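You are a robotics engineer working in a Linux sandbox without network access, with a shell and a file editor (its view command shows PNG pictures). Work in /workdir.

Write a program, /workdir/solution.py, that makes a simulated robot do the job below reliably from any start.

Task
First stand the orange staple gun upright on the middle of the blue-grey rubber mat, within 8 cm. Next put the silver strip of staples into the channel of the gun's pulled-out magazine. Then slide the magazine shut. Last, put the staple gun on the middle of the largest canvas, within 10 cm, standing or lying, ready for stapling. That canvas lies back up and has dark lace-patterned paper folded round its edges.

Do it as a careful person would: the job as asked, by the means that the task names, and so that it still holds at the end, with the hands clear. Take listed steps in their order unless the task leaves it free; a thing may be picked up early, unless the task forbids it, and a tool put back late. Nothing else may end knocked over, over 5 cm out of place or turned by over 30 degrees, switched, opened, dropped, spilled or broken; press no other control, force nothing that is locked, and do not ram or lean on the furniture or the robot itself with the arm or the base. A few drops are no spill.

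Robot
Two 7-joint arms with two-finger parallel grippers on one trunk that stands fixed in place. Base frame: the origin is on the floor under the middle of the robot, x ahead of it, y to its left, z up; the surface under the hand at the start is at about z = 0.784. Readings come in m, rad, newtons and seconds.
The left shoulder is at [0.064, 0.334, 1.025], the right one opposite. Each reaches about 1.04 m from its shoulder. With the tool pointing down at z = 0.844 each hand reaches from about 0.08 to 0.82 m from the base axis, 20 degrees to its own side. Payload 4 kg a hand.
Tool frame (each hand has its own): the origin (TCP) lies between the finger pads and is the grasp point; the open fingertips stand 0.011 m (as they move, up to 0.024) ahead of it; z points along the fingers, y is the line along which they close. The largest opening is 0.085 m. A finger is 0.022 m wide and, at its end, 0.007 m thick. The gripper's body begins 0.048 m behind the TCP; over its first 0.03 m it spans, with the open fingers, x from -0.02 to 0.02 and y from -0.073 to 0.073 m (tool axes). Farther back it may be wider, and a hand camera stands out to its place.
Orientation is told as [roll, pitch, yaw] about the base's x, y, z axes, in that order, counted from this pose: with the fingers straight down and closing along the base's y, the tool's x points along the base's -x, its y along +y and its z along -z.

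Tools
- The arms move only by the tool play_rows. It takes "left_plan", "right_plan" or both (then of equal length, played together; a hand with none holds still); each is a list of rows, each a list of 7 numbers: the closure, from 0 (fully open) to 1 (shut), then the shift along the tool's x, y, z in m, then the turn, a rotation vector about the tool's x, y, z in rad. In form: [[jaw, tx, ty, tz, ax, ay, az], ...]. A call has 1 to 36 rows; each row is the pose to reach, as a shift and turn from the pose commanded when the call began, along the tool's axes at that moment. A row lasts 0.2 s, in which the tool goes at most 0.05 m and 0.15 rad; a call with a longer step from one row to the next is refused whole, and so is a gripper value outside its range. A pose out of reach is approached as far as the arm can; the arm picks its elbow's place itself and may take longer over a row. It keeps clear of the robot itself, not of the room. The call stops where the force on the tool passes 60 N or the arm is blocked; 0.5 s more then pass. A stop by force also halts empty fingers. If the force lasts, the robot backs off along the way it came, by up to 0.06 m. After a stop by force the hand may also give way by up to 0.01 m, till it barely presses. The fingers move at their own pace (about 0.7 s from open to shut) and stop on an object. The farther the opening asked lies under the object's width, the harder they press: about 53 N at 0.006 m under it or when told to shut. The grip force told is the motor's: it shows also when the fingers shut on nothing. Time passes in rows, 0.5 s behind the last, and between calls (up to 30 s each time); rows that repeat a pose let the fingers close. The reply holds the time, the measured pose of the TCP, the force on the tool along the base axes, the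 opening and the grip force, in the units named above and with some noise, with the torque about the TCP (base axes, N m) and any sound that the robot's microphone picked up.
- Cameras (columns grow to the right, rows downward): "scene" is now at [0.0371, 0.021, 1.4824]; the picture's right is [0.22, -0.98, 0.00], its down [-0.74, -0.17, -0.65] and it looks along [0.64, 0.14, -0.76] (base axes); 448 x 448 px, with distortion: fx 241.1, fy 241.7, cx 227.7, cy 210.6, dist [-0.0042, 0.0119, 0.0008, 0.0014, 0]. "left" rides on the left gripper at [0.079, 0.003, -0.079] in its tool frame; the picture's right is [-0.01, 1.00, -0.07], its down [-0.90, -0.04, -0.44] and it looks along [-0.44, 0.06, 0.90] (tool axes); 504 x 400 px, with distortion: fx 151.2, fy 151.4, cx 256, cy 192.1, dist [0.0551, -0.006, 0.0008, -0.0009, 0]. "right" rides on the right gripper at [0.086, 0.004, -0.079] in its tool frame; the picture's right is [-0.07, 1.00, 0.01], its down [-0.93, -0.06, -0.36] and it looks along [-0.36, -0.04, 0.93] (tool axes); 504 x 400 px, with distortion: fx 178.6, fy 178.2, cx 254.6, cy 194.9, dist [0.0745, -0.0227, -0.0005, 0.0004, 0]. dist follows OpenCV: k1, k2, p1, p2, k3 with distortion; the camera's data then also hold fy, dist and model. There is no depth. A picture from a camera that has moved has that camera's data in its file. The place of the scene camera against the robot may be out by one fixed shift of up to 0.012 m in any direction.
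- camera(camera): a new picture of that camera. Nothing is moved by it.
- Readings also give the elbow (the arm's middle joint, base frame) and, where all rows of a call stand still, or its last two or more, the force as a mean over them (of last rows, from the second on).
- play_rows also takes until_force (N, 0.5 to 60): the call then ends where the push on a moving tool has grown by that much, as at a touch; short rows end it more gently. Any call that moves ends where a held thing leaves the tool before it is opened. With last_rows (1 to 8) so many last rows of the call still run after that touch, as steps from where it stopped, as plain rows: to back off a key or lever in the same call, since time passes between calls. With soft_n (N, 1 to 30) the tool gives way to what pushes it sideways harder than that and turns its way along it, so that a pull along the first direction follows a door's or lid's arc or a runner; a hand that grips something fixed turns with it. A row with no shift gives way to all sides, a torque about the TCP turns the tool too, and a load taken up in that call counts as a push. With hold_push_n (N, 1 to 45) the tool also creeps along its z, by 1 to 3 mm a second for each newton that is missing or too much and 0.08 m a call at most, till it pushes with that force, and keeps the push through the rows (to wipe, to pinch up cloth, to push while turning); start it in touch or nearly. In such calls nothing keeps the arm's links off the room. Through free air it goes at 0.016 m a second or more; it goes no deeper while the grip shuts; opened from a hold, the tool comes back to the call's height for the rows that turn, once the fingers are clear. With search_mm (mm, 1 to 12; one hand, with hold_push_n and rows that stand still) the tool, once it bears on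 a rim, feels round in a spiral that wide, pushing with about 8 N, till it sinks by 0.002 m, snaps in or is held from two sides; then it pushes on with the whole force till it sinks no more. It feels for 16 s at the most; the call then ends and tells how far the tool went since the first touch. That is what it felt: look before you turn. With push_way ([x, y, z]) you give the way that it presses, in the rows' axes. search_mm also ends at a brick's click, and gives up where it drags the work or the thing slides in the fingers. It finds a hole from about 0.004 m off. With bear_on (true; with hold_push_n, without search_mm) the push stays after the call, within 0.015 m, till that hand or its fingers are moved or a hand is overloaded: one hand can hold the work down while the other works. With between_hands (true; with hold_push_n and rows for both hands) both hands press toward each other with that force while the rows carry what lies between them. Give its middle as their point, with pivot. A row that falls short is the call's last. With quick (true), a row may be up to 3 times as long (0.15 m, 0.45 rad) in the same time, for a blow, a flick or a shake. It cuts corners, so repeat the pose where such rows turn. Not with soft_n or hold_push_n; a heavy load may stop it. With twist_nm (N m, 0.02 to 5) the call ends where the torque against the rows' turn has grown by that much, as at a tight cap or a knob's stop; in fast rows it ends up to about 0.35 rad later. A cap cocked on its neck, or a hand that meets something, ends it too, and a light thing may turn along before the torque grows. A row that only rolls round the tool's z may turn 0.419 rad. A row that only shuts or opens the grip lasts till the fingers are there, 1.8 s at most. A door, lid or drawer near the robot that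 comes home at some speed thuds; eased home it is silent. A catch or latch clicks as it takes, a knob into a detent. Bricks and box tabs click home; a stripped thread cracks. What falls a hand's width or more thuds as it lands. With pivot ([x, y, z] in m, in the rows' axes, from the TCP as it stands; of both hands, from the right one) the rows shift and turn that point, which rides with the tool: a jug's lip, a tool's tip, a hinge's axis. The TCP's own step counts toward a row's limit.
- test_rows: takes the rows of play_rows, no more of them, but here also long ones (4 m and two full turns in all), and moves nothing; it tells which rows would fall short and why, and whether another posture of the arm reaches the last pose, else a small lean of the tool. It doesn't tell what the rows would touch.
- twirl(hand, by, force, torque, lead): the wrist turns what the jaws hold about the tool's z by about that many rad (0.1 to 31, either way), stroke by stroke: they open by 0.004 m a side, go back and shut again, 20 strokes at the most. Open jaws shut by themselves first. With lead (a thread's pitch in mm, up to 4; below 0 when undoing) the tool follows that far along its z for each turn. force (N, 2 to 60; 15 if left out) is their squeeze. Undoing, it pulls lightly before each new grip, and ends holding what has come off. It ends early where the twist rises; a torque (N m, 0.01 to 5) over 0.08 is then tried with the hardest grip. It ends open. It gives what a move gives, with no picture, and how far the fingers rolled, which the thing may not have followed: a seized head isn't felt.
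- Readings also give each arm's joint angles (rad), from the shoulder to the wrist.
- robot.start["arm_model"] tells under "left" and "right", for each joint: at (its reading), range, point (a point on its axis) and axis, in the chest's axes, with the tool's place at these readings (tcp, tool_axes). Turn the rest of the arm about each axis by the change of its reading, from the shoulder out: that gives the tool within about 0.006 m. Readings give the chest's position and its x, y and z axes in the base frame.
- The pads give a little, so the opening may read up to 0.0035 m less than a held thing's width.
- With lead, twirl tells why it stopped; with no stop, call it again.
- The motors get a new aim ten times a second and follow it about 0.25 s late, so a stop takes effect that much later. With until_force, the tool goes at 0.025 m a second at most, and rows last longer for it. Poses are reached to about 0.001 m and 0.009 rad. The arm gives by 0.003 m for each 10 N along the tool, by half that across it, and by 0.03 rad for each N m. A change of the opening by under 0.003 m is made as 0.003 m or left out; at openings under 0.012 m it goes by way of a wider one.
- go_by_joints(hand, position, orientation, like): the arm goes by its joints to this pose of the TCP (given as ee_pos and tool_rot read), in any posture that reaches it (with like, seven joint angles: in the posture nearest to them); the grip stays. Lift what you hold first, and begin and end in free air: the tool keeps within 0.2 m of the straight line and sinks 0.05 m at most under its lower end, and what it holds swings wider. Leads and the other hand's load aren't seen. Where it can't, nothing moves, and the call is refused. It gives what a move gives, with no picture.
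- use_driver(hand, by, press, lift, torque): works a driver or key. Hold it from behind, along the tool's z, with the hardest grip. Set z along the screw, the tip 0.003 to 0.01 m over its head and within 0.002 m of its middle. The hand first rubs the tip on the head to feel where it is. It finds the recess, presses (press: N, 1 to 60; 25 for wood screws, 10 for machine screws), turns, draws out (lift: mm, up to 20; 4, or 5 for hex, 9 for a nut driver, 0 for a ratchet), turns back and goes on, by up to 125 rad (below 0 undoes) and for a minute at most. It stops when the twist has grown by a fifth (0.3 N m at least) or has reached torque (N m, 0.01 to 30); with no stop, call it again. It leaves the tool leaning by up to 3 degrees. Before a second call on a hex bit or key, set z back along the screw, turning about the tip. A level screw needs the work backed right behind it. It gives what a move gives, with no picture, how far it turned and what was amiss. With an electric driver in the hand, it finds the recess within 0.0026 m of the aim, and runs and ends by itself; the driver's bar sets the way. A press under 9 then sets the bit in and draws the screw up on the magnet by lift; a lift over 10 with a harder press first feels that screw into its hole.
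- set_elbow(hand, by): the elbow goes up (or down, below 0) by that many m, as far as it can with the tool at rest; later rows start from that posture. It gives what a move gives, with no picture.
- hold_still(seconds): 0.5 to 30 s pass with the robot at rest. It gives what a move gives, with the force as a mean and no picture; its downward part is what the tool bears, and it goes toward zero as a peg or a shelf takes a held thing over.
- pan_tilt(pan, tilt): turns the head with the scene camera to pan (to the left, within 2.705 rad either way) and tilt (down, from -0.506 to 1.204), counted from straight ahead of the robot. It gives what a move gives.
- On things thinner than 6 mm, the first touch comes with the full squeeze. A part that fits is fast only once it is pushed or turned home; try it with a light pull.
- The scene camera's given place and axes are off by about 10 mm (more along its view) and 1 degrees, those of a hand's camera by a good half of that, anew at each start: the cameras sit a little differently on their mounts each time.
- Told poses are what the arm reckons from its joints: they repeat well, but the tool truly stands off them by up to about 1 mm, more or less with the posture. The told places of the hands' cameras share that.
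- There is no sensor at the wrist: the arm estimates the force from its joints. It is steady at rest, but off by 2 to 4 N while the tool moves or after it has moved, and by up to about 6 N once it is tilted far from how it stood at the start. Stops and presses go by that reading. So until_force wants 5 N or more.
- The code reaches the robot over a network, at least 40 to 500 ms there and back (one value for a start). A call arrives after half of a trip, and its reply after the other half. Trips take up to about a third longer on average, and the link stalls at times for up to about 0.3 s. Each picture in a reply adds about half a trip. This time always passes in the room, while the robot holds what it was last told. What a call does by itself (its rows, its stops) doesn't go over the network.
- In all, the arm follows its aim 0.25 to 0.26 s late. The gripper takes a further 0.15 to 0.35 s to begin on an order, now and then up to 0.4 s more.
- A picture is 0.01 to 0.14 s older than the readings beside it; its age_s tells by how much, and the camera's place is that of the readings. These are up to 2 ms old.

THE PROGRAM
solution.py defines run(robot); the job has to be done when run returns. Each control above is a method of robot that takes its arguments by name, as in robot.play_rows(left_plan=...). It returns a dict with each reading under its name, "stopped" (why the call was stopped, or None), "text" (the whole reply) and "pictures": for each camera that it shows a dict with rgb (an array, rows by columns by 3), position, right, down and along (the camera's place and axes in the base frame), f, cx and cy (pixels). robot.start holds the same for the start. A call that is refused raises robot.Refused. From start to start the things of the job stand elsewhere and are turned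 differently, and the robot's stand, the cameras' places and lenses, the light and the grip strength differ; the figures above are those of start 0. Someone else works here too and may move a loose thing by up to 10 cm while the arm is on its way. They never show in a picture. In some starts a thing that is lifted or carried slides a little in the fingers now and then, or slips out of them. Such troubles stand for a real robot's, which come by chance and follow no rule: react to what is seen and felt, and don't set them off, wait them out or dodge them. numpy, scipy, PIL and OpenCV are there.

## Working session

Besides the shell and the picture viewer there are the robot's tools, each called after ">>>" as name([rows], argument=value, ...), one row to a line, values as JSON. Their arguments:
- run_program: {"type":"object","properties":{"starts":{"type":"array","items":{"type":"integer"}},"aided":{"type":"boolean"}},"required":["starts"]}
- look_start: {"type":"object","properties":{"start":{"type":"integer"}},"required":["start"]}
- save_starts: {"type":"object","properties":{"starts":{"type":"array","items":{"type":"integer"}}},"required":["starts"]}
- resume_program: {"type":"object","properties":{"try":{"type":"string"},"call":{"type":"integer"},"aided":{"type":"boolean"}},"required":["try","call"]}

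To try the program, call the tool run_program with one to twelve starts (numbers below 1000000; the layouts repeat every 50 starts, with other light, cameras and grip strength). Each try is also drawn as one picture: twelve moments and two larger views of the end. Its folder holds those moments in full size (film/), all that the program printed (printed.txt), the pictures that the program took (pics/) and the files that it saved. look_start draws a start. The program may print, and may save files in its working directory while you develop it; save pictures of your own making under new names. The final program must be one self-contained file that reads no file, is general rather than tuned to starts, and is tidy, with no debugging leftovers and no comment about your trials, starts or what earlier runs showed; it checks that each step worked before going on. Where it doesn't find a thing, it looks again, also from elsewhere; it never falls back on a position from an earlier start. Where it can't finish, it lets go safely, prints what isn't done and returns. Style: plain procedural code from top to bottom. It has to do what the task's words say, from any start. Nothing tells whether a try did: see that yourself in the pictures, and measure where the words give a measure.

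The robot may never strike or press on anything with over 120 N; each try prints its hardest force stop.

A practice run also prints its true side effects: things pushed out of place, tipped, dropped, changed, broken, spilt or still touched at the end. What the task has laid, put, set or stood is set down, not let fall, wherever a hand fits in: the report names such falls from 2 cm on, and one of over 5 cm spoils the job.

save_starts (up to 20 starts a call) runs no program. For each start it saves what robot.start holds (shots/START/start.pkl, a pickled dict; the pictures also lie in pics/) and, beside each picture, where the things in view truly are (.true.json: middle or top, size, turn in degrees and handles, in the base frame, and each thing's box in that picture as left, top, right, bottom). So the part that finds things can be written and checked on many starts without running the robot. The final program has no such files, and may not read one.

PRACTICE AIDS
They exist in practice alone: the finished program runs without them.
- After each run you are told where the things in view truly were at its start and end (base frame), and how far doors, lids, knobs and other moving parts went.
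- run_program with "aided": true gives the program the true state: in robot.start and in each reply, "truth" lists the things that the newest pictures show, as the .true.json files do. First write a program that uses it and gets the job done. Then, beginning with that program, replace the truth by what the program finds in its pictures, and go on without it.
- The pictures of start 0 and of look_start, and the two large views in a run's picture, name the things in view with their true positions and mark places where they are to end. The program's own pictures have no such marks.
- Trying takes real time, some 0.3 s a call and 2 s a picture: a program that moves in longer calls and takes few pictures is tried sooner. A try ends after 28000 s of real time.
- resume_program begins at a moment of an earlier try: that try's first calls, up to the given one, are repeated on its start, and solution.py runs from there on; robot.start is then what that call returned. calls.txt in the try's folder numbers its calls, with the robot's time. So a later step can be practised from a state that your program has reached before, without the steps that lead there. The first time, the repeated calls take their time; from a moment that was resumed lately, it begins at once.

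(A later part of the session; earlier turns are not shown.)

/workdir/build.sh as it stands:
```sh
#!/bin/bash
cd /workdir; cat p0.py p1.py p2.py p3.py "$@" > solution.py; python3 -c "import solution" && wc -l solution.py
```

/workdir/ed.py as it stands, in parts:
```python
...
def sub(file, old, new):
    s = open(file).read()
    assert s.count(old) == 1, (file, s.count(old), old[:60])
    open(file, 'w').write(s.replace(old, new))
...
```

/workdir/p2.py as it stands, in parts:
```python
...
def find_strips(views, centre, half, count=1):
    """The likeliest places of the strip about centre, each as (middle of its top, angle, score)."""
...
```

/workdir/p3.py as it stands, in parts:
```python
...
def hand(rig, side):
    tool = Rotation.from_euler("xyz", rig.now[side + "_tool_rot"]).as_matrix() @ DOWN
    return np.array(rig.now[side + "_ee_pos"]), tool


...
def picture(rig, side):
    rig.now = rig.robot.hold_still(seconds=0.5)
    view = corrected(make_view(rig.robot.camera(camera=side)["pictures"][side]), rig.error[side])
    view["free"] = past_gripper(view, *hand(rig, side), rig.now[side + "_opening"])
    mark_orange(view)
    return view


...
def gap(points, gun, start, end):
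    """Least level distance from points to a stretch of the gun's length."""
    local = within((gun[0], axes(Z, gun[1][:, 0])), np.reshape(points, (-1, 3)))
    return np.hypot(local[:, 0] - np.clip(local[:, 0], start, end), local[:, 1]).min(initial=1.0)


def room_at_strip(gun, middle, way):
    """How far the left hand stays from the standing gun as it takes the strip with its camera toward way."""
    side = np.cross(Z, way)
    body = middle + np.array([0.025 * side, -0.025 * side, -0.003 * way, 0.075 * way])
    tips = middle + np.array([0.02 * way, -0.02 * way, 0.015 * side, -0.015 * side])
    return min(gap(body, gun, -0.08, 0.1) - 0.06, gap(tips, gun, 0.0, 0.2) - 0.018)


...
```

```bash
cd /workdir && sed -n 1,380p p3.py
```

```text
# ---------------------------------------------------------------- moving and looking
# rig holds the robot, its newest readings, and all that has been found out so far.
# A posture is (position, axes, joint angles).

FINGERTIP = 0.024
LOADED_REACH = 0.942
SHOULDER = np.array([0.064, -0.334, 1.025])
LEFT_SHOULDER = SHOULDER * [1, -1, 1]
HOME = {"left": ([0.33, 0.52, 1.02], axes(-Z, X), [0.6, 0.07, 0.0, 1.88, 0.0, 1.2, 0.6]),
        "right": ([0.42, -0.34, 1.02], axes(-Z, X), [0.0, 0.16, 0.0, 1.77, 0.0, 1.21, 0.0])}
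OUT_OF_SIDE_GRIP = [([0.7, -0.2, 1.1], axes(X, [0, -0.91, 0.42]), [0.39, 0.55, 0.02, 2.15, -0.4, -1.15, -0.98]),
                    ([0.65, -0.34, 1.08], axes([1, 0, -1], [1, -1, 1]), [-0.07, 0.21, -0.05, 1.81, 0.0, 0.33, -0.56])]
ELBOW_OUT = ([0.5, -0.36, 1.05], axes(-Z, Y), [-0.8, 0.65, -1.34, 1.43, 0.63, 1.55, 1.07])
BEFORE_NOSE_JOINTS = [-0.8, 1.35, -1.45, 2.0, 1.0, 0.52, 0.6]


class Setback(Exception):
    """A step didn't work out."""


def require(condition, complaint):
    if not condition:
        raise Setback(complaint)


def hand(rig, side):
    tool = Rotation.from_euler("xyz", rig.now[side + "_tool_rot"]).as_matrix() @ DOWN
    return np.array(rig.now[side + "_ee_pos"]), tool


def play(rig, side, shift=0 * Z, spin=0 * Z, step=0.04, **stop):
    """Shifts and turns a hand along the base's axes. Returns why it was stopped, or None."""
    count = min(36, 1 + int(max(norm(shift) / step, norm(spin) / 0.13)))
    whole = (np.array([shift, spin]) @ hand(rig, side)[1]).ravel()
    rows = [[rig.jaw[side]] + (whole * k / count).tolist() for k in range(1, count + 1)]
    rig.now = rig.robot.play_rows(**{side + "_plan": rows}, **stop)
    if rig.trail[side] and (rig.now[side + "_opening"] < 0.004 or "left the tool" in str(rig.now["stopped"])):
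        rig.trail[side] = []
        raise Setback(f"the {side} hand lost its hold")
    return rig.now["stopped"]


def move(rig, side, position, tool, step=0.04, slack=0.012):
    """Goes straight to a pose through free air, rolling the way round that the wrist allows."""
    here, now = hand(rig, side)
    spin = turn_of(tool @ now.T)
    roll = spin @ now[:, 2]
    if abs(roll) > max(0.5, 0.9 * norm(spin)) and abs(rig.now[side + "_joint angles"][6] + roll) > np.pi + 0.1:
        spin *= 1 - 2 * np.pi / norm(spin)
    if rig.trail[side]:
        rig.trail[side].append((here, now))
    for share in ([1.0] if norm(spin) < 4.5 else [0.5, 0.5]):
        stopped = play(rig, side, share * (position - here), share * spin, step)
        require(not stopped, f"the {side} hand ran into something")
    here, now = hand(rig, side)
    require(max(norm(position - here), 0.15 * norm(turn_of(tool @ now.T))) < slack, f"the {side} hand fell short")


def settle(rig, side, position, tool):
    """Goes to a pose as exactly as the arm can. Part of each miss is chance, so only part is made up for."""
    move(rig, side, position, tool, step=0.01)
    for _ in range(4):
        here, now = hand(rig, side)
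        if norm(position - here) < 0.0004 and norm(turn_of(tool @ now.T)) < 0.008:
            break
        play(rig, side, 0.6 * (position - here), 0.6 * turn_of(tool @ now.T))


def touch(rig, side, shift, force, step):
    """Moves by shift until something is in the way, and returns whether it was. A touch has to be felt twice."""
    goal = hand(rig, side)[0] + shift
    left_to_go = np.inf
    for _ in range(8):
        stopped = play(rig, side, goal - hand(rig, side)[0], step=step, until_force=force)
        if not stopped:
            return False
        require("blocked" not in stopped, f"the {side} arm is blocked")
        before, left_to_go = left_to_go, (goal - hand(rig, side)[0]) @ unit(shift)
        if before - left_to_go < 0.0012:
            break
    return True


def rise(rig, side):
    """Lifts a hand above all that stands on the table."""
    lack = rig.table + 0.21 - hand(rig, side)[0][2]
    if lack > 0.005:
        play(rig, side, lack * Z)


def travel(rig, side, position, tool):
    """Goes up, across and down to a pose."""
    rise(rig, side)
    move(rig, side, position + max(0.0, rig.table + 0.21 - position[2]) * Z, tool)
    move(rig, side, position, tool)


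def by_joints(rig, side, position, tool, joints):
    angles = Rotation.from_matrix(tool @ DOWN).as_euler("xyz")
    rig.now = rig.robot.go_by_joints(hand=side, position=np.array(position).tolist(), orientation=angles.tolist(),
                                     like=joints)
    require(not rig.now["stopped"], f"the {side} arm ran into something")


def go_home(rig, side):
    rise(rig, side)
    position, tool = hand(rig, side)
    if side == "right" and tool[2, 2] > -0.6 and tool[2, 0] < 0.7:
        move(rig, side, np.array([min(position[0], 0.7), max(position[1], -0.02), rig.table + 0.28]), tool, slack=1)
        for posture in OUT_OF_SIDE_GRIP:
            by_joints(rig, side, *posture)
    elif side == "right" and tool[2, 2] > -0.6:
        by_joints(rig, side, *ELBOW_OUT)
    if norm(position - HOME[side][0]) > 0.005:
        by_joints(rig, side, *HOME[side])


def set_jaws(rig, side, closure):
    rig.jaw[side], rig.trail[side] = closure, []
    play(rig, side)


def grasp(rig, side):
    """Shuts the jaws and returns the width that they hold. From here on the hand's trail is kept."""
    set_jaws(rig, side, 1.0)
    require(rig.now[side + "_opening"] > 0.004, f"the {side} hand shut on nothing")
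    rig.trail[side] = [hand(rig, side)]
    return rig.now[side + "_opening"]


def open_by(rig, side, spare):
    set_jaws(rig, side, max(0.0, 1 - (rig.now[side + "_opening"] + spare) / 0.085))


def release(rig, side, spare):
    """Opens the jaws by so much, and draws the hand straight back."""
    open_by(rig, side, spare)
    play(rig, side, -0.06 * hand(rig, side)[1][:, 2], step=0.015)


def let_go(rig, side):
    """Takes what a hand holds back the way it came, sets it down, and takes the hand out of the way."""
    if rig.trail[side]:
        for pose in rig.trail[side][:0:-1]:
            move(rig, side, *pose, step=0.02, slack=1)
        touch(rig, side, -0.08 * Z, 7, 0.003)
    if hand(rig, side)[0][2] < rig.table + 0.17:
        release(rig, side, 0.009 if side == "left" else max(0.0, 0.046 - rig.now["right_opening"]))
    go_home(rig, side)


def picture(rig, side):
    rig.now = rig.robot.hold_still(seconds=0.5)
    view = corrected(make_view(rig.robot.camera(camera=side)["pictures"][side]), rig.error[side])
    view["free"] = past_gripper(view, *hand(rig, side), rig.now[side + "_opening"])
    mark_orange(view)
    return view


def leaning(ahead, tilt):
    """A tool that points down, tilted by so many degrees toward ahead, where its camera is."""
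    return axes(np.sin(np.radians(tilt)) * ahead - np.cos(np.radians(tilt)) * Z, ahead)


def look_at(rig, side, spot, distance, facing, tilt):
    """A hand's picture of a spot on the table, from a distance, facing and tilted by so many degrees."""
    tool = leaning(heading(np.radians(facing)), tilt)
    rig.jaw[side] = 0.0
    move(rig, side, flat(spot) + rig.table * Z - tool @ [0.08 - 0.14 * distance, 0, distance - 0.08], tool, slack=1)
    return picture(rig, side)


# ---------------------------------------------------------------- finding the things

SURVEY = {"left": [((0.45, 0.12), 0.32, -80, 15), ((0.42, 0.30), 0.20, -80, 0), ((0.36, 0.25), 0.25, 0, -15),
                   ((0.58, 0.25), 0.28, 0, 30), ((0.45, 0.20), 0.20, 90, -10), ((0.42, 0.36), 0.28, 90, 20)],
          "right": [((0.52, -0.14), 0.30, 80, 20), ((0.61, -0.23), 0.30, 0, 30), ((0.47, -0.31), 0.20, 0, -15),
                    ((0.49, -0.17), 0.20, -60, -10), ((0.49, -0.23), 0.28, -80, 12)]}


def survey(rig):
    """Looks over the table with each hand, which also tells how its camera sits and how high the table is."""
    for side in HOME:
        by_joints(rig, side, *HOME[side])
    views, heights = [], []
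    for side, looks in SURVEY.items():
        taken = [look_at(rig, side, *look) for look in looks]
        error, height, agreeing = calibrate(taken, rig.table)
        require(agreeing > 40, f"the {side} camera shows too little of the table")
        rig.error[side] = rig.error[side] + error
        views += [corrected(view, error) for view in taken]
        heights.append(height)
        go_home(rig, side)
    rig.table, rig.views = np.mean(heights), views


def in_reach(spot):
    return np.clip(spot, [0.35, -0.5, 0], [1.0, 0.3, 2])


def find_gun(rig):
    """Looks for the gun where it was last seen, then all over the table. Returns the view that shows it."""
    last_seen = [at(rig.gun, GUN_MIDDLE)] if rig.gun else []
    looks = [(0.0, 0, 12), (-0.15, 70, 20), (0.0, -35, 30)]
    if rig.gun and stands(rig.gun):
        looks = looks[1:] + looks[:1]
    for spot in last_seen + [(0.5, -0.25, 0), (0.5, 0.1, 0), (0.8, 0.0, 0)]:
        for ahead, facing, tilt in looks:
            view = look_at(rig, "right", in_reach(spot) + ahead * X, 0.38, facing, tilt if spot[0] < 0.68 else 35)
            gun, match = search_gun(view, rig.table)
            if match > 0.74:
                rig.gun = gun
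                return view
            if match > 0.55:
                spot = at(gun, GUN_MIDDLE)
    raise Setback("the staple gun can't be found")


def find_flat_thing(rig, thing, x, views=()):
    """(middle, angle) of the mat or the canvas: from the views at hand, else from looks across the table at x."""
    for y, facing in product((0.0, -0.25, 0.25), (15, -25)):
        spot = np.array([x, y, rig.table + thing.height])
        if not views:
            spot = find_rectangle([look_at(rig, "right", spot, 0.42, facing, 35)], thing, spot, 0.3)[0]
            views = [look_at(rig, "right", in_reach(spot), 0.38, facing, 35)]
        middle, angle, score = find_rectangle(views, thing, spot, 0.3)
        if score > thing.least:
            return middle, angle
        views = ()
    raise Setback(f"the {thing.name} can't be found")


def follow(view, thing, place):
    """The place of the mat or the canvas, renewed if the view shows that it has been moved."""
    there, nearby = (find_rectangle([view], thing, place[0], reach) for reach in (0.01, 0.13))
    return nearby[:2] if nearby[2] > max(thing.least, there[2] + 0.15) else place


def likely_strips(rig, views, centre, half):
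    """(middle, direction) of what may be the strip within the left hand's reach, the likeliest first."""
    found = find_strips(views, flat(centre) + (rig.table + STRIP_HEIGHT) * Z, half, 30)
    return [(middle, heading(angle)) for middle, angle, score in found
            if score > 0.18 and middle[0] > 0.24 and norm(flat(middle - LEFT_SHOULDER)) < 0.7][:4]


# ---------------------------------------------------------------- carrying the gun
# A grip is the pose of the right tool in the gun's own axes.

HEAD_GRIP = np.array([-0.068, 0.0, 0.065]), axes([0.927, 0, -0.375], Z)
LEVER_FROM_FRONT = np.array([-0.022, 0.0, 0.131]), HEAD_GRIP[1]
LEVER_FROM_ABOVE = np.array([-0.002, 0.0, 0.136]), axes(-Z, -X)


def upright(origin, angle):
    return origin, axes(Z, heading(angle))


def gap(points, gun, start, end):
    """Least level distance from points to a stretch of the gun's length."""
    local = within((gun[0], axes(Z, gun[1][:, 0])), np.reshape(points, (-1, 3)))
    return np.hypot(local[:, 0] - np.clip(local[:, 0], start, end), local[:, 1]).min(initial=1.0)


def room_at_strip(gun, middle, way):
    """How far the left hand stays from the standing gun as it takes the strip with its camera toward way."""
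    side = np.cross(Z, way)
    body = middle + np.array([0.025 * side, -0.025 * side, -0.003 * way, 0.075 * way])
    tips = middle + np.array([0.02 * way, -0.02 * way, 0.015 * side, -0.015 * side])
    return min(gap(body, gun, -0.08, 0.1) - 0.06, gap(tips, gun, 0.0, 0.2) - 0.018)


def place_on_mat(rig):
    """A pose near the mat's middle, magazine to the left, that both arms reach and that leaves room round it."""
    middle, angle = rig.mat
    clutter = find_clutter(rig.views, middle + 0.1 * Y)
    clutter = clutter[norm(within(rig.gun, clutter) - [0.06, 0, 0.04], axis=1) > 0.19]

    def worth(gun):
        room = min(0.03, gap(clutter, gun, -0.1, 0.24) - 0.02)
        if rig.strip:
            room += min(0.025, max(room_at_strip(gun, rig.strip[0], sign * rig.strip[1]) for sign in (1, -1)))
        cramp = max(0, 0.067 - at(gun, [0, 0.323, 0])[0]) + max(0, 0.32 - norm(at(gun, [-0.4, 0, 0.19]) - SHOULDER))
        return 3 * room - 2 * cramp - 0.5 * norm(at(gun, [0.015, 0, 0]) - middle) - 0.06 * abs(gun[1][0, 0])

    offsets = [d for d in level_grid(0 * Z, 0.05, 0.01).reshape(-1, 3)
               if norm(d) < 0.051 and abs(d @ heading(angle + np.pi / 2)) < 0.045]
    return max((upright(middle + d, a) for d, a in product(offsets, np.radians(range(70, 101, 5)))), key=worth)


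def place_on_canvas(rig):
    """A pose near the canvas's middle that the loaded arm reaches and in which the gun fits inside the frame."""
    middle, angle = rig.canvas

    def worth(gun):
        corners = within(upright(middle, angle), at(gun, list(product((-0.093, 0.108), (-0.013, 0.013), [0]))))
        position, tool = compose(gun, LEVER_FROM_FRONT)
        wrist = position - 0.31 * tool[:, 2]
        strain = max(0.0, norm(flat(position - SHOULDER)) - LOADED_REACH, norm(flat(wrist - SHOULDER)) - 0.69)
        return -min(np.abs(corners[:, :2]).max(), 0.125) - 5 * strain - 0.1 * norm(flat(gun[0] - middle))

    facings = azimuth(middle - SHOULDER) + np.radians(range(-20, 26, 5))
    spots = level_grid(flat(middle) + rig.table * Z, 0.06, 0.005).reshape(-1, 3)
    return max((upright(spot, facing) for spot, facing in product(spots, facings)), key=worth)


def come_up_to_gun(rig, grip, short):
    """Brings the right hand just short of a grip, and makes sure that the gun is still there."""
    for _ in range(3):
        position, tool = compose(rig.gun, grip)
        move(rig, "right", position - short * tool[:, 2], tool)
        rig.gun, match = fit_resting_gun(picture(rig, "right"), rig.gun)
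        require(match > 0.75, "the gun is no longer where it was seen")
        if norm(at(rig.gun, grip[0]) - position) < 0.004:
            break


def grip_gun(rig, grip):
    blocked = touch(rig, "right", at(rig.gun, grip[0]) - hand(rig, "right")[0], 10, 0.005)
    require(not blocked or norm(at(rig.gun, grip[0]) - hand(rig, "right")[0]) < 0.004, "the fingers met something")
    require(0.018 < grasp(rig, "right") < 0.032, "the fingers didn't get round the gun")
    rig.grip = grip


def held_gun(rig):
    return compose(hand(rig, "right"), inverse(rig.grip))


def check_grip(rig):
    """Looks how the handle sits in the fingers now. Returns whether it has stayed put."""
    view = picture(rig, "right")
    before = held_gun(rig)
    gun, match = fit_gun(view, before, [0.008, 0.008, 0.003, 0.15, 0.08, 0.15], at(rig.grip, [0, 0, 0.005]))
    if match < 0.6:
        return True
    rig.grip = compose(inverse(gun), hand(rig, "right"))
    return norm(gun[0] - before[0]) < 0.007 and norm(turn_of(gun[1] @ before[1].T)) < 0.07


def carry_to(rig, spot, height, frame):
    move(rig, "right", *compose((flat(spot) + (rig.table + height) * Z, frame), rig.grip), step=0.025)


def lower_gun(rig, place):
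    require(touch(rig, "right", (place[0][2] - 0.015 - held_gun(rig)[0][2]) * Z, 7, 0.003), "nothing bears the gun")
    rig.gun = held_gun(rig)


def leave_gun(rig, spare):
    release(rig, "right", spare)
    rig.gun, match = fit_resting_gun(picture(rig, "right"), rig.gun)
    require(match > 0.7, "the gun didn't stay standing")
    for side in HOME:
        go_home(rig, side)


def handle_grip(gun):
    """The grip on the handle from whichever side lies up."""
    side = np.sign(gun[1][2, 1])
    return np.array([0.008, side * 0.013, 0.09]), axes(-side * Y, side * np.array([-0.906, 0, 0.423]))


def open_round_handle(rig, grip):
    """Opens the fingers while they go back to where they first took the handle; farther up they catch on the lever."""
    rear, stages = rig.gun[1][:, 0], np.linspace(0.65, 0.46, 6)
    for _ in range(4):
        back = rig.gun[1] @ ((grip[0] - within(rig.gun, hand(rig, "right")[0])) * [1, 0, 1])
        if abs(back @ rear) < 0.006:
            return set_jaws(rig, "right", stages[-1])
        for closure in stages:
            rig.jaw["right"], rig.trail["right"] = min(closure, rig.jaw["right"]), []
            play(rig, "right", back / len(stages))
        dragged = rig.gun[0] + flat(back) / 2, rig.gun[1]
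        rig.gun, _ = fit_gun(picture(rig, "right"), dragged, [0.01, 0.003, 0.002, 0.02, 0.02, 0.03])
    raise Setback("a finger is caught under the lever")


def stand_up_by_handle(rig, place):
    """Takes the lying gun by its handle, rolls it upright and stands it at a place."""
```

```bash
cd /workdir && sed -n 380,900p p3.py
```

```text
    """Takes the lying gun by its handle, rolls it upright and stands it at a place."""
    grip, frame = handle_grip(rig.gun), axes(Z, np.sign(rig.gun[1][2, 1]) * Y)
    rig.jaw["right"] = 0.48
    come_up_to_gun(rig, grip, 0.045)
    grip_gun(rig, grip)
    play(rig, "right", 0.04 * Z, step=0.02)
    check_grip(rig)
    for stage in (((0.505, -0.19), 0.04, turn(np.pi / 4 * Y) @ frame),
                  ((0.563, max(-0.11, place[0][1] - 0.11)), 0.045, frame), (place[0], 0.045, place[1])):
        for _ in range(3):
            carry_to(rig, *stage)
            if check_grip(rig):
                break
    lower_gun(rig, place)
    open_round_handle(rig, grip)
    leave_gun(rig, 0.0)


def level_elbow(rig):
    """Keeps the right elbow at shoulder height: clear of the table, and with the wrist bent."""
    lack = SHOULDER[2] - rig.now["right_elbow"][2]
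    if abs(lack) > 0.04:
        rig.now = rig.robot.set_elbow(hand="right", by=lack)


def come_from_front(rig, grip):
    """Brings the right hand before the standing gun's head, with the elbow out."""
    by_joints(rig, "right", *ELBOW_OUT)
    by_joints(rig, "right", at(rig.gun, [-0.18, 0, 0.17]), rig.gun[1] @ grip[1], BEFORE_NOSE_JOINTS)
    rig.jaw["right"] = 0.2
    come_up_to_gun(rig, grip, 0.138 + grip[0][0])


def carry_by_lever(rig, grip, place):
    """Takes the standing gun by the sides of its lever, where it hangs level, and stands it at a place."""
    if grip is LEVER_FROM_FRONT:
        come_from_front(rig, grip)
    else:
        rig.jaw["right"] = 0.2
        come_up_to_gun(rig, grip, 0.07)
    grip_gun(rig, grip)
    play(rig, "right", 0.03 * Z, step=0.01)
    origin, frame = rig.gun
    swing = turn_of(place[1] @ frame.T)
    for share in (0, 0.35, 0.7, 1):
        if grip is LEVER_FROM_FRONT:
            level_elbow(rig)
        carry_to(rig, origin + share * (place[0] - origin), 0.055, turn(share * swing) @ frame)
    lower_gun(rig, place)
    leave_gun(rig, 0.03)


# ---------------------------------------------------------------- handling the strip

LEFT_FIELD = np.array([0.5, 0.25, 0.0])
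STRIP_HEIGHT = 0.008
STRIP_JUTS = 0.004
OVER_CHANNEL = 0.152


def look_into_channel(rig):
    """Measures the standing gun from behind. Returns whether the strip lies in the channel."""
    rig.jaw["left"] = 0.0
    travel(rig, "left", at(rig.gun, [0.21, 0, 0.2]), axes(-Z, rig.gun[1][:, 0]))
    gun, match = fit_gun(picture(rig, "left"), rig.gun, [0.02, 0.02, 0.001, 0.005, 0.005, 0.05])
    require(match > 0.65, "the gun is no longer where it stood")
    gun = upright(flat(gun[0]) + rig.mat[0][2] * Z, azimuth(gun[1][:, 0]))
    move(rig, "left", at(gun, [0.165, 0, 0.08]), axes(-Z, gun[1][:, 0]))
    view = picture(rig, "left")
    rig.gun, score = centre_on_channel(view, gun, 0.014, 0.06)
    require(score > 1.4, "the open channel doesn't show")
    return speckle_in_channel(view, rig.gun) > 0.008


def hover_over_strip(rig, middle, way):
    """Closes in on what may be the strip, and measures it from just above. Returns whether it is the strip."""
    def worth(d):
        room = min(room_at_strip(rig.gun, middle + k * rig.gun[1][:, 0], d) for k in (0, 0.05, 0.1, 0.2))
        return min(room, 0.03) + 0.003 * d @ heading(1.0)

    way = max((way, -way), key=worth)
    if room_at_strip(rig.gun, middle, way) < -0.025:
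        return False
    rig.jaw["left"] = 0.68
    travel(rig, "left", middle + 0.11 * Z, axes(-Z, way))
    for height in (0.04, None):
        middle, angle, score = find_strips([picture(rig, "left")], middle, 0.02)[0]
        if score < 0.45 or abs(heading(angle) @ way) < 0.9:
            return False
        way = heading(angle) * np.sign(heading(angle) @ way)
        rig.strip = middle, way
        rig.cramped = room_at_strip(rig.gun, middle, way) < 0
        require(not rig.cramped, "the strip lies too close to the gun")
        if height:
            move(rig, "left", middle + height * Z, axes(-Z, way))
    return True


def find_strip(rig):
    """Ends just above the strip. Where it isn't found, the hand looks round its last place, then farther."""
    if rig.strip and hover_over_strip(rig, *rig.strip):
        return
    last_seen = [(rig.strip[0], 0.14)] if rig.strip else []
    for centre, half in last_seen + [(at(rig.gun, [0.22, 0, 0]), 0.14), (LEFT_FIELD, 0.32)]:
        rise(rig, "left")
        looks = [(centre + (half - 0.14) * heading(np.radians(a)) / 2, 0.29, a, 5) for a in (90, 10, -70)]
        views = [look_at(rig, "left", *look) for look in looks]
        if any(hover_over_strip(rig, *guess) for guess in likely_strips(rig, views, centre, half)):
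            return
    raise Setback("the strip of staples can't be found")


def crown_is_up(rig):
    """Feels with one fingertip whether the strip between the fingers is closed on top, and grasps it again."""
    position, tool = hand(rig, "left")
    open_by(rig, "left", 0.007)
    aside = (rig.now["left_opening"] / 2 + 0.0033) * tool[:, 1]
    for shift in (0 * Z, aside):
        settle(rig, "left", position + shift + 0.009 * Z, tool)
    touch(rig, "left", -0.01 * Z, 6, 0.002)
    closed = hand(rig, "left")[0][2] > position[2] + 0.0015
    print('PROBE', hand(rig, "left")[0] - position)
    for shift in (aside + 0.009 * Z, 0.009 * Z):
        move(rig, "left", position + shift, tool, step=0.01)
    settle(rig, "left", position, tool)
    return grasp(rig, "left") > 0.0098 and closed


def take_strip(rig):
    """Lifts the strip by its sides, its lower half jutting out below the fingertips. Returns whether it is crown up."""
    find_strip(rig)
    middle, way = rig.strip
    tool = axes(-Z, way)
    settle(rig, "left", middle + 0.005 * way + (FINGERTIP + 0.011) * Z, tool)
    require(touch(rig, "left", -0.03 * Z, 6, 0.002), "the table isn't felt under the strip")
    position = hand(rig, "left")[0]
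    if abs(position[2] - FINGERTIP - rig.table) < 0.003:
        rig.gun = flat(rig.gun[0]) + (position[2] - FINGERTIP + MAT.height) * Z, rig.gun[1]
    settle(rig, "left", position + STRIP_JUTS * Z, tool)
    width = grasp(rig, "left")
    require(0.007 < width < 0.0135, "the fingers don't hold the strip by its sides")
    right_way_up = width > 0.0098 and crown_is_up(rig)
    play(rig, "left", (rig.table + 0.063 - position[2]) * Z, step=0.015)
    u, w, height = within(rig.gun, hand(rig, "left")[0])
    if u < 0.23:
        move(rig, "left", at(rig.gun, [0.24, np.clip(w, -0.12, 0.12), height]), tool, step=0.03)
    return right_way_up


def free_spot(rig):
    """A spot on the table with room for the left hand to lean to either side."""
    clutter = find_clutter(rig.views, LEFT_FIELD)

    def room(spot):
        near_gun = gap(np.linspace(spot - 0.1 * Y, spot, 5), rig.gun, -0.1, 0.2)
        return min(0.1, near_gun, gap(clutter, upright(spot, np.pi / 2), 0.0, 0.08)) - 0.05 * norm(spot - LEFT_FIELD)

    spots = level_grid(LEFT_FIELD, 0.2, 0.02).reshape(-1, 3)
    return max(spots[np.abs(spots[:, 0] - 0.49) < 0.1], key=room) + rig.table * Z


def roll_strip(rig):
    """Lays the held strip down where there is room, takes it by its ends and rolls it on to its next face."""
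    spot, way = free_spot(rig), np.copysign(1, hand(rig, "left")[1][0, 0]) * X
    first, last = leaning(-Y, -20), leaning(-Y, 60)
    move(rig, "left", spot + 0.005 * way + 0.067 * Z, axes(-Z, way), step=0.03)
    require(touch(rig, "left", -0.05 * Z, 6, 0.003), "the table isn't felt under the strip")
    rig.strip = spot + STRIP_HEIGHT * Z, way
    release(rig, "left", 0.015)
    rig.jaw["left"] = 0.1
    move(rig, "left", spot + 0.04 * Z - 0.018 * first[:, 2], first)
    settle(rig, "left", spot + 0.005 * Z - 0.005 * first[:, 0] * [1, 1, 0] - 0.018 * first[:, 2], first)
    require(grasp(rig, "left") > 0.05, "the fingers don't hold the strip by its ends")
    for tool in (first, last):
        move(rig, "left", spot + 0.025 * Z - 0.018 * tool[:, 2], tool, step=0.01)
    require(touch(rig, "left", -0.03 * Z, 6, 0.002), "the table isn't felt under the strip")
    open_by(rig, "left", 0.02)
    play(rig, "left", 0.06 * Z)


def seat_strip(rig):
    """Brings the strip in from behind the magazine, lines it up by sight and lets go once it is in the channel."""
    height, tool = within(rig.gun, hand(rig, "left")[0])[2], axes(-Z, rig.gun[1][:, 0])
    move(rig, "left", at(rig.gun, [0.24, 0, height]), tool, step=0.03)
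    for aside in (0.0, 0.0, 0.001, -0.001):
        move(rig, "left", at(rig.gun, [OVER_CHANNEL, 0, height]), tool, step=0.02)
        view = picture(rig, "left")
        outline = at(hand(rig, "left"), list(product((-0.04, 0.03), (-0.0065, 0.0065), (0.02, 0.028))))
        cv2.fillConvexPoly(view["free"], cv2.convexHull(np.round(project(view, outline)).astype(np.int32)), 0)
        rig.gun, score = centre_on_channel(view, rig.gun, 0.005, 0.0)
        require(score > 1.1, "the channel doesn't show under the strip")
        seat = at(rig.gun, [OVER_CHANNEL, aside, WALL_TOP + FINGERTIP + 0.0005])
        settle(rig, "left", seat + (STRIP_JUTS + 0.002) * Z, tool)
        touch(rig, "left", (seat[2] - hand(rig, "left")[0][2]) * Z, 7, 0.001)
        if hand(rig, "left")[0][2] < seat[2] + 0.0012:
            return release(rig, "left", 0.009)
    raise Setback("the strip doesn't sink into the channel")


# ---------------------------------------------------------------- the job

def ready_on_mat(rig):
    """Whether the gun stands on the mat's middle with its magazine toward the left hand."""
    return stands(rig.gun) and norm(flat(rig.gun[0] - rig.mat[0])) < 0.07 and rig.gun[1][1, 0] > 0.85


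def bring_to_mat(rig):
    origin, frame = place_on_mat(rig)
    if stands(rig.gun):
        carry_by_lever(rig, LEVER_FROM_ABOVE, (origin, frame))
    else:
        stand_up_by_handle(rig, (origin, frame if rig.gun[1][2, 1] > 0 else turn(np.pi * Z) @ frame))


def stand_gun_on_mat(rig):
    for _ in range(4):
        rig.mat = follow(find_gun(rig), MAT, rig.mat)
        if ready_on_mat(rig) and not rig.cramped:
            return go_home(rig, "right")
        bring_to_mat(rig)
        rig.cramped = False
    raise Setback("the gun doesn't stand on the middle of the mat")


def load_strip(rig):
    if look_into_channel(rig):
        return
    for _ in range(5):
        if take_strip(rig):
            seat_strip(rig)
            return require(look_into_channel(rig), "the strip doesn't lie flat in the channel")
        roll_strip(rig)
    raise Setback("the strip doesn't come to lie with its crown up")


def shut_magazine(rig):
    """The right hand holds the gun's head while the left fingertips push the magazine's cap home."""
    gun, rear = rig.gun, rig.gun[1][:, 0]
    come_from_front(rig, HEAD_GRIP)
    tool = axes(-0.927 * Z - 0.375 * rear, rear)
    edge = tool @ [-0.011, 0, FINGERTIP]
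    rig.jaw["left"] = 1.0
    move(rig, "left", at(gun, [0.215, 0, 0.05]) - edge, tool)
    move(rig, "left", at(gun, [0.215, 0, 0.014]) - edge, tool, step=0.015)
    grip_gun(rig, HEAD_GRIP)
    for end, force in ((0.108, 15), (0.103, 25), (0.095, 45)):
        play(rig, "left", (end - within(gun, hand(rig, "left")[0] + edge)[0]) * rear, step=0.005, until_force=force)
        rig.shut = "click" in rig.now["text"]
        if rig.shut:
            break
    play(rig, "left", 0.06 * rear, step=0.02)
    release(rig, "right", 0.03)
    require(rig.shut, "the magazine didn't click shut")
    for side in HOME:
        go_home(rig, side)


def put_gun_on_canvas(rig):
    rig.canvas = find_flat_thing(rig, CANVAS, 0.83)
    for _ in range(5):
        rig.canvas = follow(find_gun(rig), CANVAS, rig.canvas)
        if norm(flat(at(rig.gun, GUN_MIDDLE) - rig.canvas[0])) < 0.085:
            return go_home(rig, "right")
        if stands(rig.gun) and (rig.gun[0] - SHOULDER) @ rig.gun[1][:, 0] > 0:
            carry_by_lever(rig, LEVER_FROM_FRONT, place_on_canvas(rig))
        else:
            bring_to_mat(rig)
    raise Setback("the gun isn't on the middle of the canvas")


def do_job(rig):
    if not rig.views:
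        survey(rig)
        rig.strip = next(iter(likely_strips(rig, rig.views, LEFT_FIELD, 0.32)), None)
    if not rig.mat:
        rig.mat = find_flat_thing(rig, MAT, 0.47, rig.views)
    if not rig.shut:
        rig.done = 0
        stand_gun_on_mat(rig)
        rig.done = 1
        load_strip(rig)
        rig.done = 2
        shut_magazine(rig)
    rig.done = 3
    put_gun_on_canvas(rig)


def run(robot):
    rig = SimpleNamespace(robot=robot, now=robot.start, table=0.784, jaw={"left": 0.0, "right": 0.0},
                          trail={"left": [], "right": []}, error=dict.fromkeys(HOME, np.zeros(6)),
                          views=[], strip=None, mat=None, canvas=None, gun=None, grip=None,
                          cramped=False, shut=False, done=0)
    steps = ["standing the gun on the mat", "loading the strip", "shutting the magazine", "putting the gun on the canvas"]
    for _ in range(8):
        try:
            return do_job(rig)
        except (Setback, robot.Refused) as why:
            print(f"Setback while {steps[rig.done]}: {why}")
        for side in ("left", "right", "left", "right"):
            try:
                let_go(rig, side)
            except (Setback, robot.Refused) as why:
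                print(f"While taking the {side} hand away: {why}")
    print("Not done: " + ", ".join(steps[rig.done:]))
```

```bash
cd /workdir && cat dbg.py ed.py sm.sh lg.sh ls.sh e5.py pre.py ds.py mk.py; ls runs | tail -20
```

```text
import pickle, time, traceback
np.set_printoptions(precision=4, suppress=True, linewidth=220)
def _f(x):
    if isinstance(x, dict): return 'view%s' % x.get('n', '') if 'rgb' in x else 'dict'
    if isinstance(x, (tuple, list)): return '(' + ' '.join(_f(y) for y in x) + ')'
    if isinstance(x, np.ndarray):
        if x.shape == (3, 3): return 'rpy' + str(np.round(Rotation.from_matrix(x).as_euler('xyz', degrees=True), 1))
        return str(x) if x.size < 9 else 'arr%d' % len(x)
    if isinstance(x, float): return '%.4f' % x
    return str(x)
class Spy:
    def __init__(s, robot): s.r = robot; s.start = robot.start; s.Refused = robot.Refused; s.n = 0; s.last = robot.start; s.stack = []
    def __getattr__(s, name):
        def call(**kw):
            if 'HOOK' in globals(): HOOK(s, name, kw)
            try: r = getattr(s.r, name)(**kw)
            except s.Refused as e: print('REFUSED', name, {k: v for k, v in kw.items() if 'plan' not in k}, e); raise
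            s.n += 1
            if name == 'camera':
                d = dict(s.last); d.update(r); d['error'] = dict(s.rig.error); d['table'] = s.rig.table
                pickle.dump(d, open('s%03d_%s.pkl' % (s.n, s.stack[-1] if s.stack else ''), 'wb'))
                if 'truth' in r:
                    t = r['truth']; T = {x['name']: x for x in (t.get('things', t) if isinstance(t, dict) else t)}
                    o = ''
                    if all(k in T for k in ('staple gun', 'staple magazine', 'staple gun lever')):
                        U = unit(T['staple magazine']['axis']); V = unit(np.cross(U, T['staple gun lever']['axis']))
                        o += _f((np.array(T['staple gun']['centre']) - 0.0595 * V, np.column_stack([U, np.cross(V, U), V])))
                    for k in ('strip of staples', 'silicone iron rest', 'large canvas'):
                        if k in T: o += ' %s %s %s/%s' % (k[:5], T[k]['centre'], T[k]['yaw'], T[k].get('tilt'))
                    print('   %d pic %s TRUE %s' % (s.n, kw['camera'], o))
                return r
            s.last = r
            h = kw.get('hand') or ('left' if 'left_plan' in kw else 'right' if 'right_plan' in kw else None)
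            if h and name != 'test_rows':
                print('   %d %s %s t%.0f %s F%s o%.4f/%.0f q%s el%.2f %s %s %s' % (s.n, name[:6], h[0].upper(), r['time_s'], r[h + '_ee_pos'], r[h + '_ft_force'], r[h + '_opening'], r[h + '_finger_force'], np.round(r[h + '_joint angles'], 2), r[h + '_elbow'][2], kw.get('until_force', ''), (r['stopped'] or '')[:70], [x for x in r['text'].split('\n') if 'heard' in x] or ''))
            return r
        return call
def _wrap(name):
    g = globals(); f = g[name]
    def w(*a, **k):
        if a and isinstance(a[0], SimpleNamespace): SPY.rig = a[0]
        SPY.stack.append(name); t = time.process_time()
        try: r = f(*a, **k)
        finally: SPY.stack.pop()
        print('>', '/'.join(SPY.stack[-1:] + [name]), _f(r), '%.1fs' % (time.process_time() - t)); return r
    g[name] = w
for _n in '''survey calibrate search_gun fit_resting_gun find_rectangle find_strips centre_on_channel speckle_in_channel find_gun find_flat_thing follow place_on_mat place_on_canvas
 crown_is_up free_spot roll_strip come_up_to_gun check_grip leave_gun look_into_channel hover_over_strip find_strip take_strip seat_strip shut_magazine put_gun_on_canvas let_go do_job'''.split(): _wrap(_n)
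_fit = fit_gun
def fit_gun(*a, **k):
    r = _fit(*a, **k)
    if SPY.stack[-1] != 'fit_resting_gun': print('> fit', SPY.stack[-1], _f(r), 'guess', _f(a[1]))
    return r
_frg = fit_resting_gun
def fit_resting_gun(view, guess):
    if SPY.stack[-1] != 'search_gun': return _frg(view, guess)
    import io, contextlib
    with contextlib.redirect_stdout(io.StringIO()): return _frg(view, guess)
_run = run
def run(robot):
    global SPY
    SPY = Spy(robot); pickle.dump(robot.start, open('start.pkl', 'wb'))
    try: _run(SPY)
    except Exception: print(traceback.format_exc())
    print('END t', SPY.last['time_s'], 'calls', SPY.n)
    print(' ' * 2600)
import re
def sub(file, old, new):
    s = open(file).read()
    assert s.count(old) == 1, (file, s.count(old), old[:60])
    open(file, 'w').write(s.replace(old, new))
def func(file, name, new):
    s = open(file).read()
    m = re.search(r'^def %s\([^\n]*\n(?:(?:[ \t][^\n]*)?\n)*' % name, s, re.M)
    assert m, name
    t = s[:m.start()] + (new.strip('\n') + '\n\n\n' if new else '') + s[m.end():]
    open(file, 'w').write(t.rstrip('\n') + '\n')
#!/bin/bash
# summary of runs
for d in $(ls -d /workdir/runs/$1_* | sort -t t -k3 -n); do echo "== $(basename $d)"; grep -E "^(Setback|While|Not done|END|Traceback|REFUSED|[A-Za-z]*Error)" $d/printed.txt | cut -c1-220; done
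#!/bin/bash
# lg.sh run from to : compact log between call numbers
awk -v a=$2 -v b=$3 '/^   [0-9]+ /{n=$1} n>=a && n<=b' /workdir/runs/$1/printed.txt | sed 's/ silic.*large/ large/; s/strip \[[^]]*\] [^ ]*//; s/play_r //; s/stopped in row/row/; s/ (right hand)//; s/ (left hand)//' | grep -v -E "^> .* (None|view|True|False) [0-9.]*s$" | cut -c1-${4:-190}
#!/bin/bash
# strip log
grep -E "^(PROBE|Setback|While|END|Trace|> .*find_strips|> .*face_h|> .*free_sp|> .*take_strip)|pic left|left the tool" /workdir/runs/$1/printed.txt | sed 's/TRUE.*strip \[/[/; s/ silic.*//; s/ large.*//' | cut -c1-${2:-200}

def do_job(rig):
    prepare(rig)
    rig.gun = true_gun(rig); rig.gun = upright(rig.gun[0], azimuth(rig.gun[1][:, 0]))
    rise(rig, 'left')
    rig.views = [look_at(rig, 'left', LEFT_FIELD, 0.3, a, 5) for a in (-80, 0)]
    rig.mat = np.array([0.349, -0.02, rig.table + 0.006]), np.radians(93)
    rig.strip = (np.array([0.46, 0.192, rig.table + 0.008]), heading(1.58))
    try:
        for k in range(5):
            take_strip(rig)
            roll_strip(rig)
    except (Setback, rig.robot.Refused) as e: print('Setback', e)
# usage: pre.py run > prelude that defines prepare(rig)
import sys,glob,pickle,numpy as np
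run='runs/'+sys.argv[1]
r=pickle.load(open(sorted(glob.glob(run+'/s[0-9]*.pkl'))[-1],'rb'))
print(f'''

def prepare(rig):
    SPY.rig = rig; SPY.stack.append('x')
    rig.error = {{k: np.array(v) for k, v in { {k:v.tolist() for k,v in r['error'].items()} }.items()}}
    rig.table = {float(r['table'])}
    rig.now = rig.robot.hold_still(seconds=0.5)


def true_gun(rig, cam='left'):
    r = rig.robot.camera(camera=cam)
    t = r['truth']; T = {{x['name']: x for x in (t.get('things', t) if isinstance(t, dict) else t)}}
    U = unit(T['staple magazine']['axis']); V = unit(np.cross(U, T['staple gun lever']['axis']))
    print('LEVER', T['staple gun lever'].get('now'))
    return np.array(T['staple gun']['centre']) - 0.0595 * V, np.column_stack([U, np.cross(V, U), V])
''')
import pickle,glob,numpy as np
np.set_printoptions(precision=4, suppress=True, linewidth=200)
def load(run,pat):
    return [pickle.load(open(f,'rb')) for f in sorted(glob.glob(f'{run}/s[0-9]*_{pat}.pkl'))]
def tru(r):
    t=r['truth']; t=t.get('things',t) if isinstance(t,dict) else t
    return {x['name']:x for x in t}
def start(run): return pickle.load(open(run+'/start.pkl','rb'))
RUNS=sorted(glob.glob('runs/009_start[2456]')+glob.glob('runs/010_*')+glob.glob('runs/011_*'),key=lambda s:int(s.split('start')[1]))
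import re,time
exec(open('/workdir/p0.py').read())
def tool_of(r,h): return np.array(r[h+'_ee_pos']),Rotation.from_euler('xyz',r[h+'_tool_rot']).as_matrix()@DOWN
def V(r,err=None,cam=None):
    cam=cam or list(r['pictures'])[0]; v=make_view(r['pictures'][cam])
    if cam!='scene':
        if err is not None: v=corrected(v,err[cam])
        v['tcp'],v['tool']=tool_of(r,cam)
        v['free']=past_gripper(v,v['tcp'],v['tool'],r[cam+'_opening'])
    return v
def table_true(run):
    return tru(start(run))['strip of staples']['foot_top_z'][0]
import os
CAL=pickle.load(open('cal.pkl','rb')) if os.path.exists('cal.pkl') else {}
def gun_t(r):
    T=tru(r)
    U=unit(T['staple magazine']['axis']); W=unit(T['staple gun lever']['axis']); Vv=unit(np.cross(U,W))
    return np.array(T['staple gun']['centre'])-0.0595*Vv,np.column_stack([U,np.cross(Vv,U),Vv])
exec(open('/workdir/p1.py').read())
from montage import mont
def draw_gun(v,pose):
    im=v['rgb'].copy()
    for m,c in ((v['orange'],(0,0,255)),(v['free']>0,(255,255,0)))+(((prism(v,pose,[BODY,HOLE]),(0,255,0)),) if pose else ()):
        im[m&~shrink(m,3)]=c
    return im
def perr(p,t):
    if p is None: return np.ones(6)*999
    return np.r_[(at(p,GUN_MIDDLE)-at(t,GUN_MIDDLE))@t[1]*1000,np.degrees(turn_of(t[1].T@p[1]))]
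exec(open('/workdir/p2.py').read())
def W(f):
    r=pickle.load(open(f,'rb')); v=V(r,r['error']); mark_orange(v); v['r']=r; v['table']=r['table']; return v
def G(pat): return sorted(glob.glob(pat),key=lambda s:[int(x) for x in re.findall(r'\d+',s)])
import sys,glob,pickle,numpy as np,cv2
from montage import mont
out,cols,sc=sys.argv[1],int(sys.argv[2]),float(sys.argv[3]); a=sys.argv[4:]; box=None
if ',' in a[0]: box=list(map(int,a.pop(0).split(',')))
ims=[]
for f in a:
    r=pickle.load(open(f,'rb')); im=(list(r['pictures'].values())[0] if 'pictures' in r else r)['rgb']
    if box: im=im[box[1]:box[3],box[0]:box[2]]
    ims.append(cv2.resize(im,None,fx=sc,fy=sc,interpolation=cv2.INTER_CUBIC if sc>=1 else cv2.INTER_AREA))
mont(ims,cols,out,[f.replace('runs/','').replace('start','')[:-4] for f in a])
018_start14
019_start14
020_start14
020_start15
020_start22
020_start29
020_start33
020_start5
021_start5
022_start5
023_start5
024_start2
024_start24
024_start33
024_start4
024_start5
024_start6
025_start5
026_start14
027_start14
```

```bash
cd /workdir && mkdir -p old/v4 && cp p[0-3].py old/v4/ && python3 - <<'E'
from ed import *
sub('p3.py','''    if room_at_strip(rig.gun, middle, way) < -0.025:
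        return False''','''    if room_at_strip(rig.gun, middle, way) < -0.025 or gap(middle, rig.gun, 0.0, 0.21) < 0.011:
        return False''')
sub('p3.py','''    for height in (0.04, None):
        middle, angle, score = find_strips([picture(rig, "left")], middle, 0.02)[0]
        if score < 0.45 or''','''    for least, height in ((0.28, 0.04), (0.45, None)):
        middle, angle, score = find_strips([picture(rig, "left")], middle, 0.02)[0]
        if score < least or''')
sub('p3.py','''    print('PROBE', hand(rig, "left")[0] - position)\n''','')
E
./build.sh dbg.py
```

```text
1248 solution.py
```

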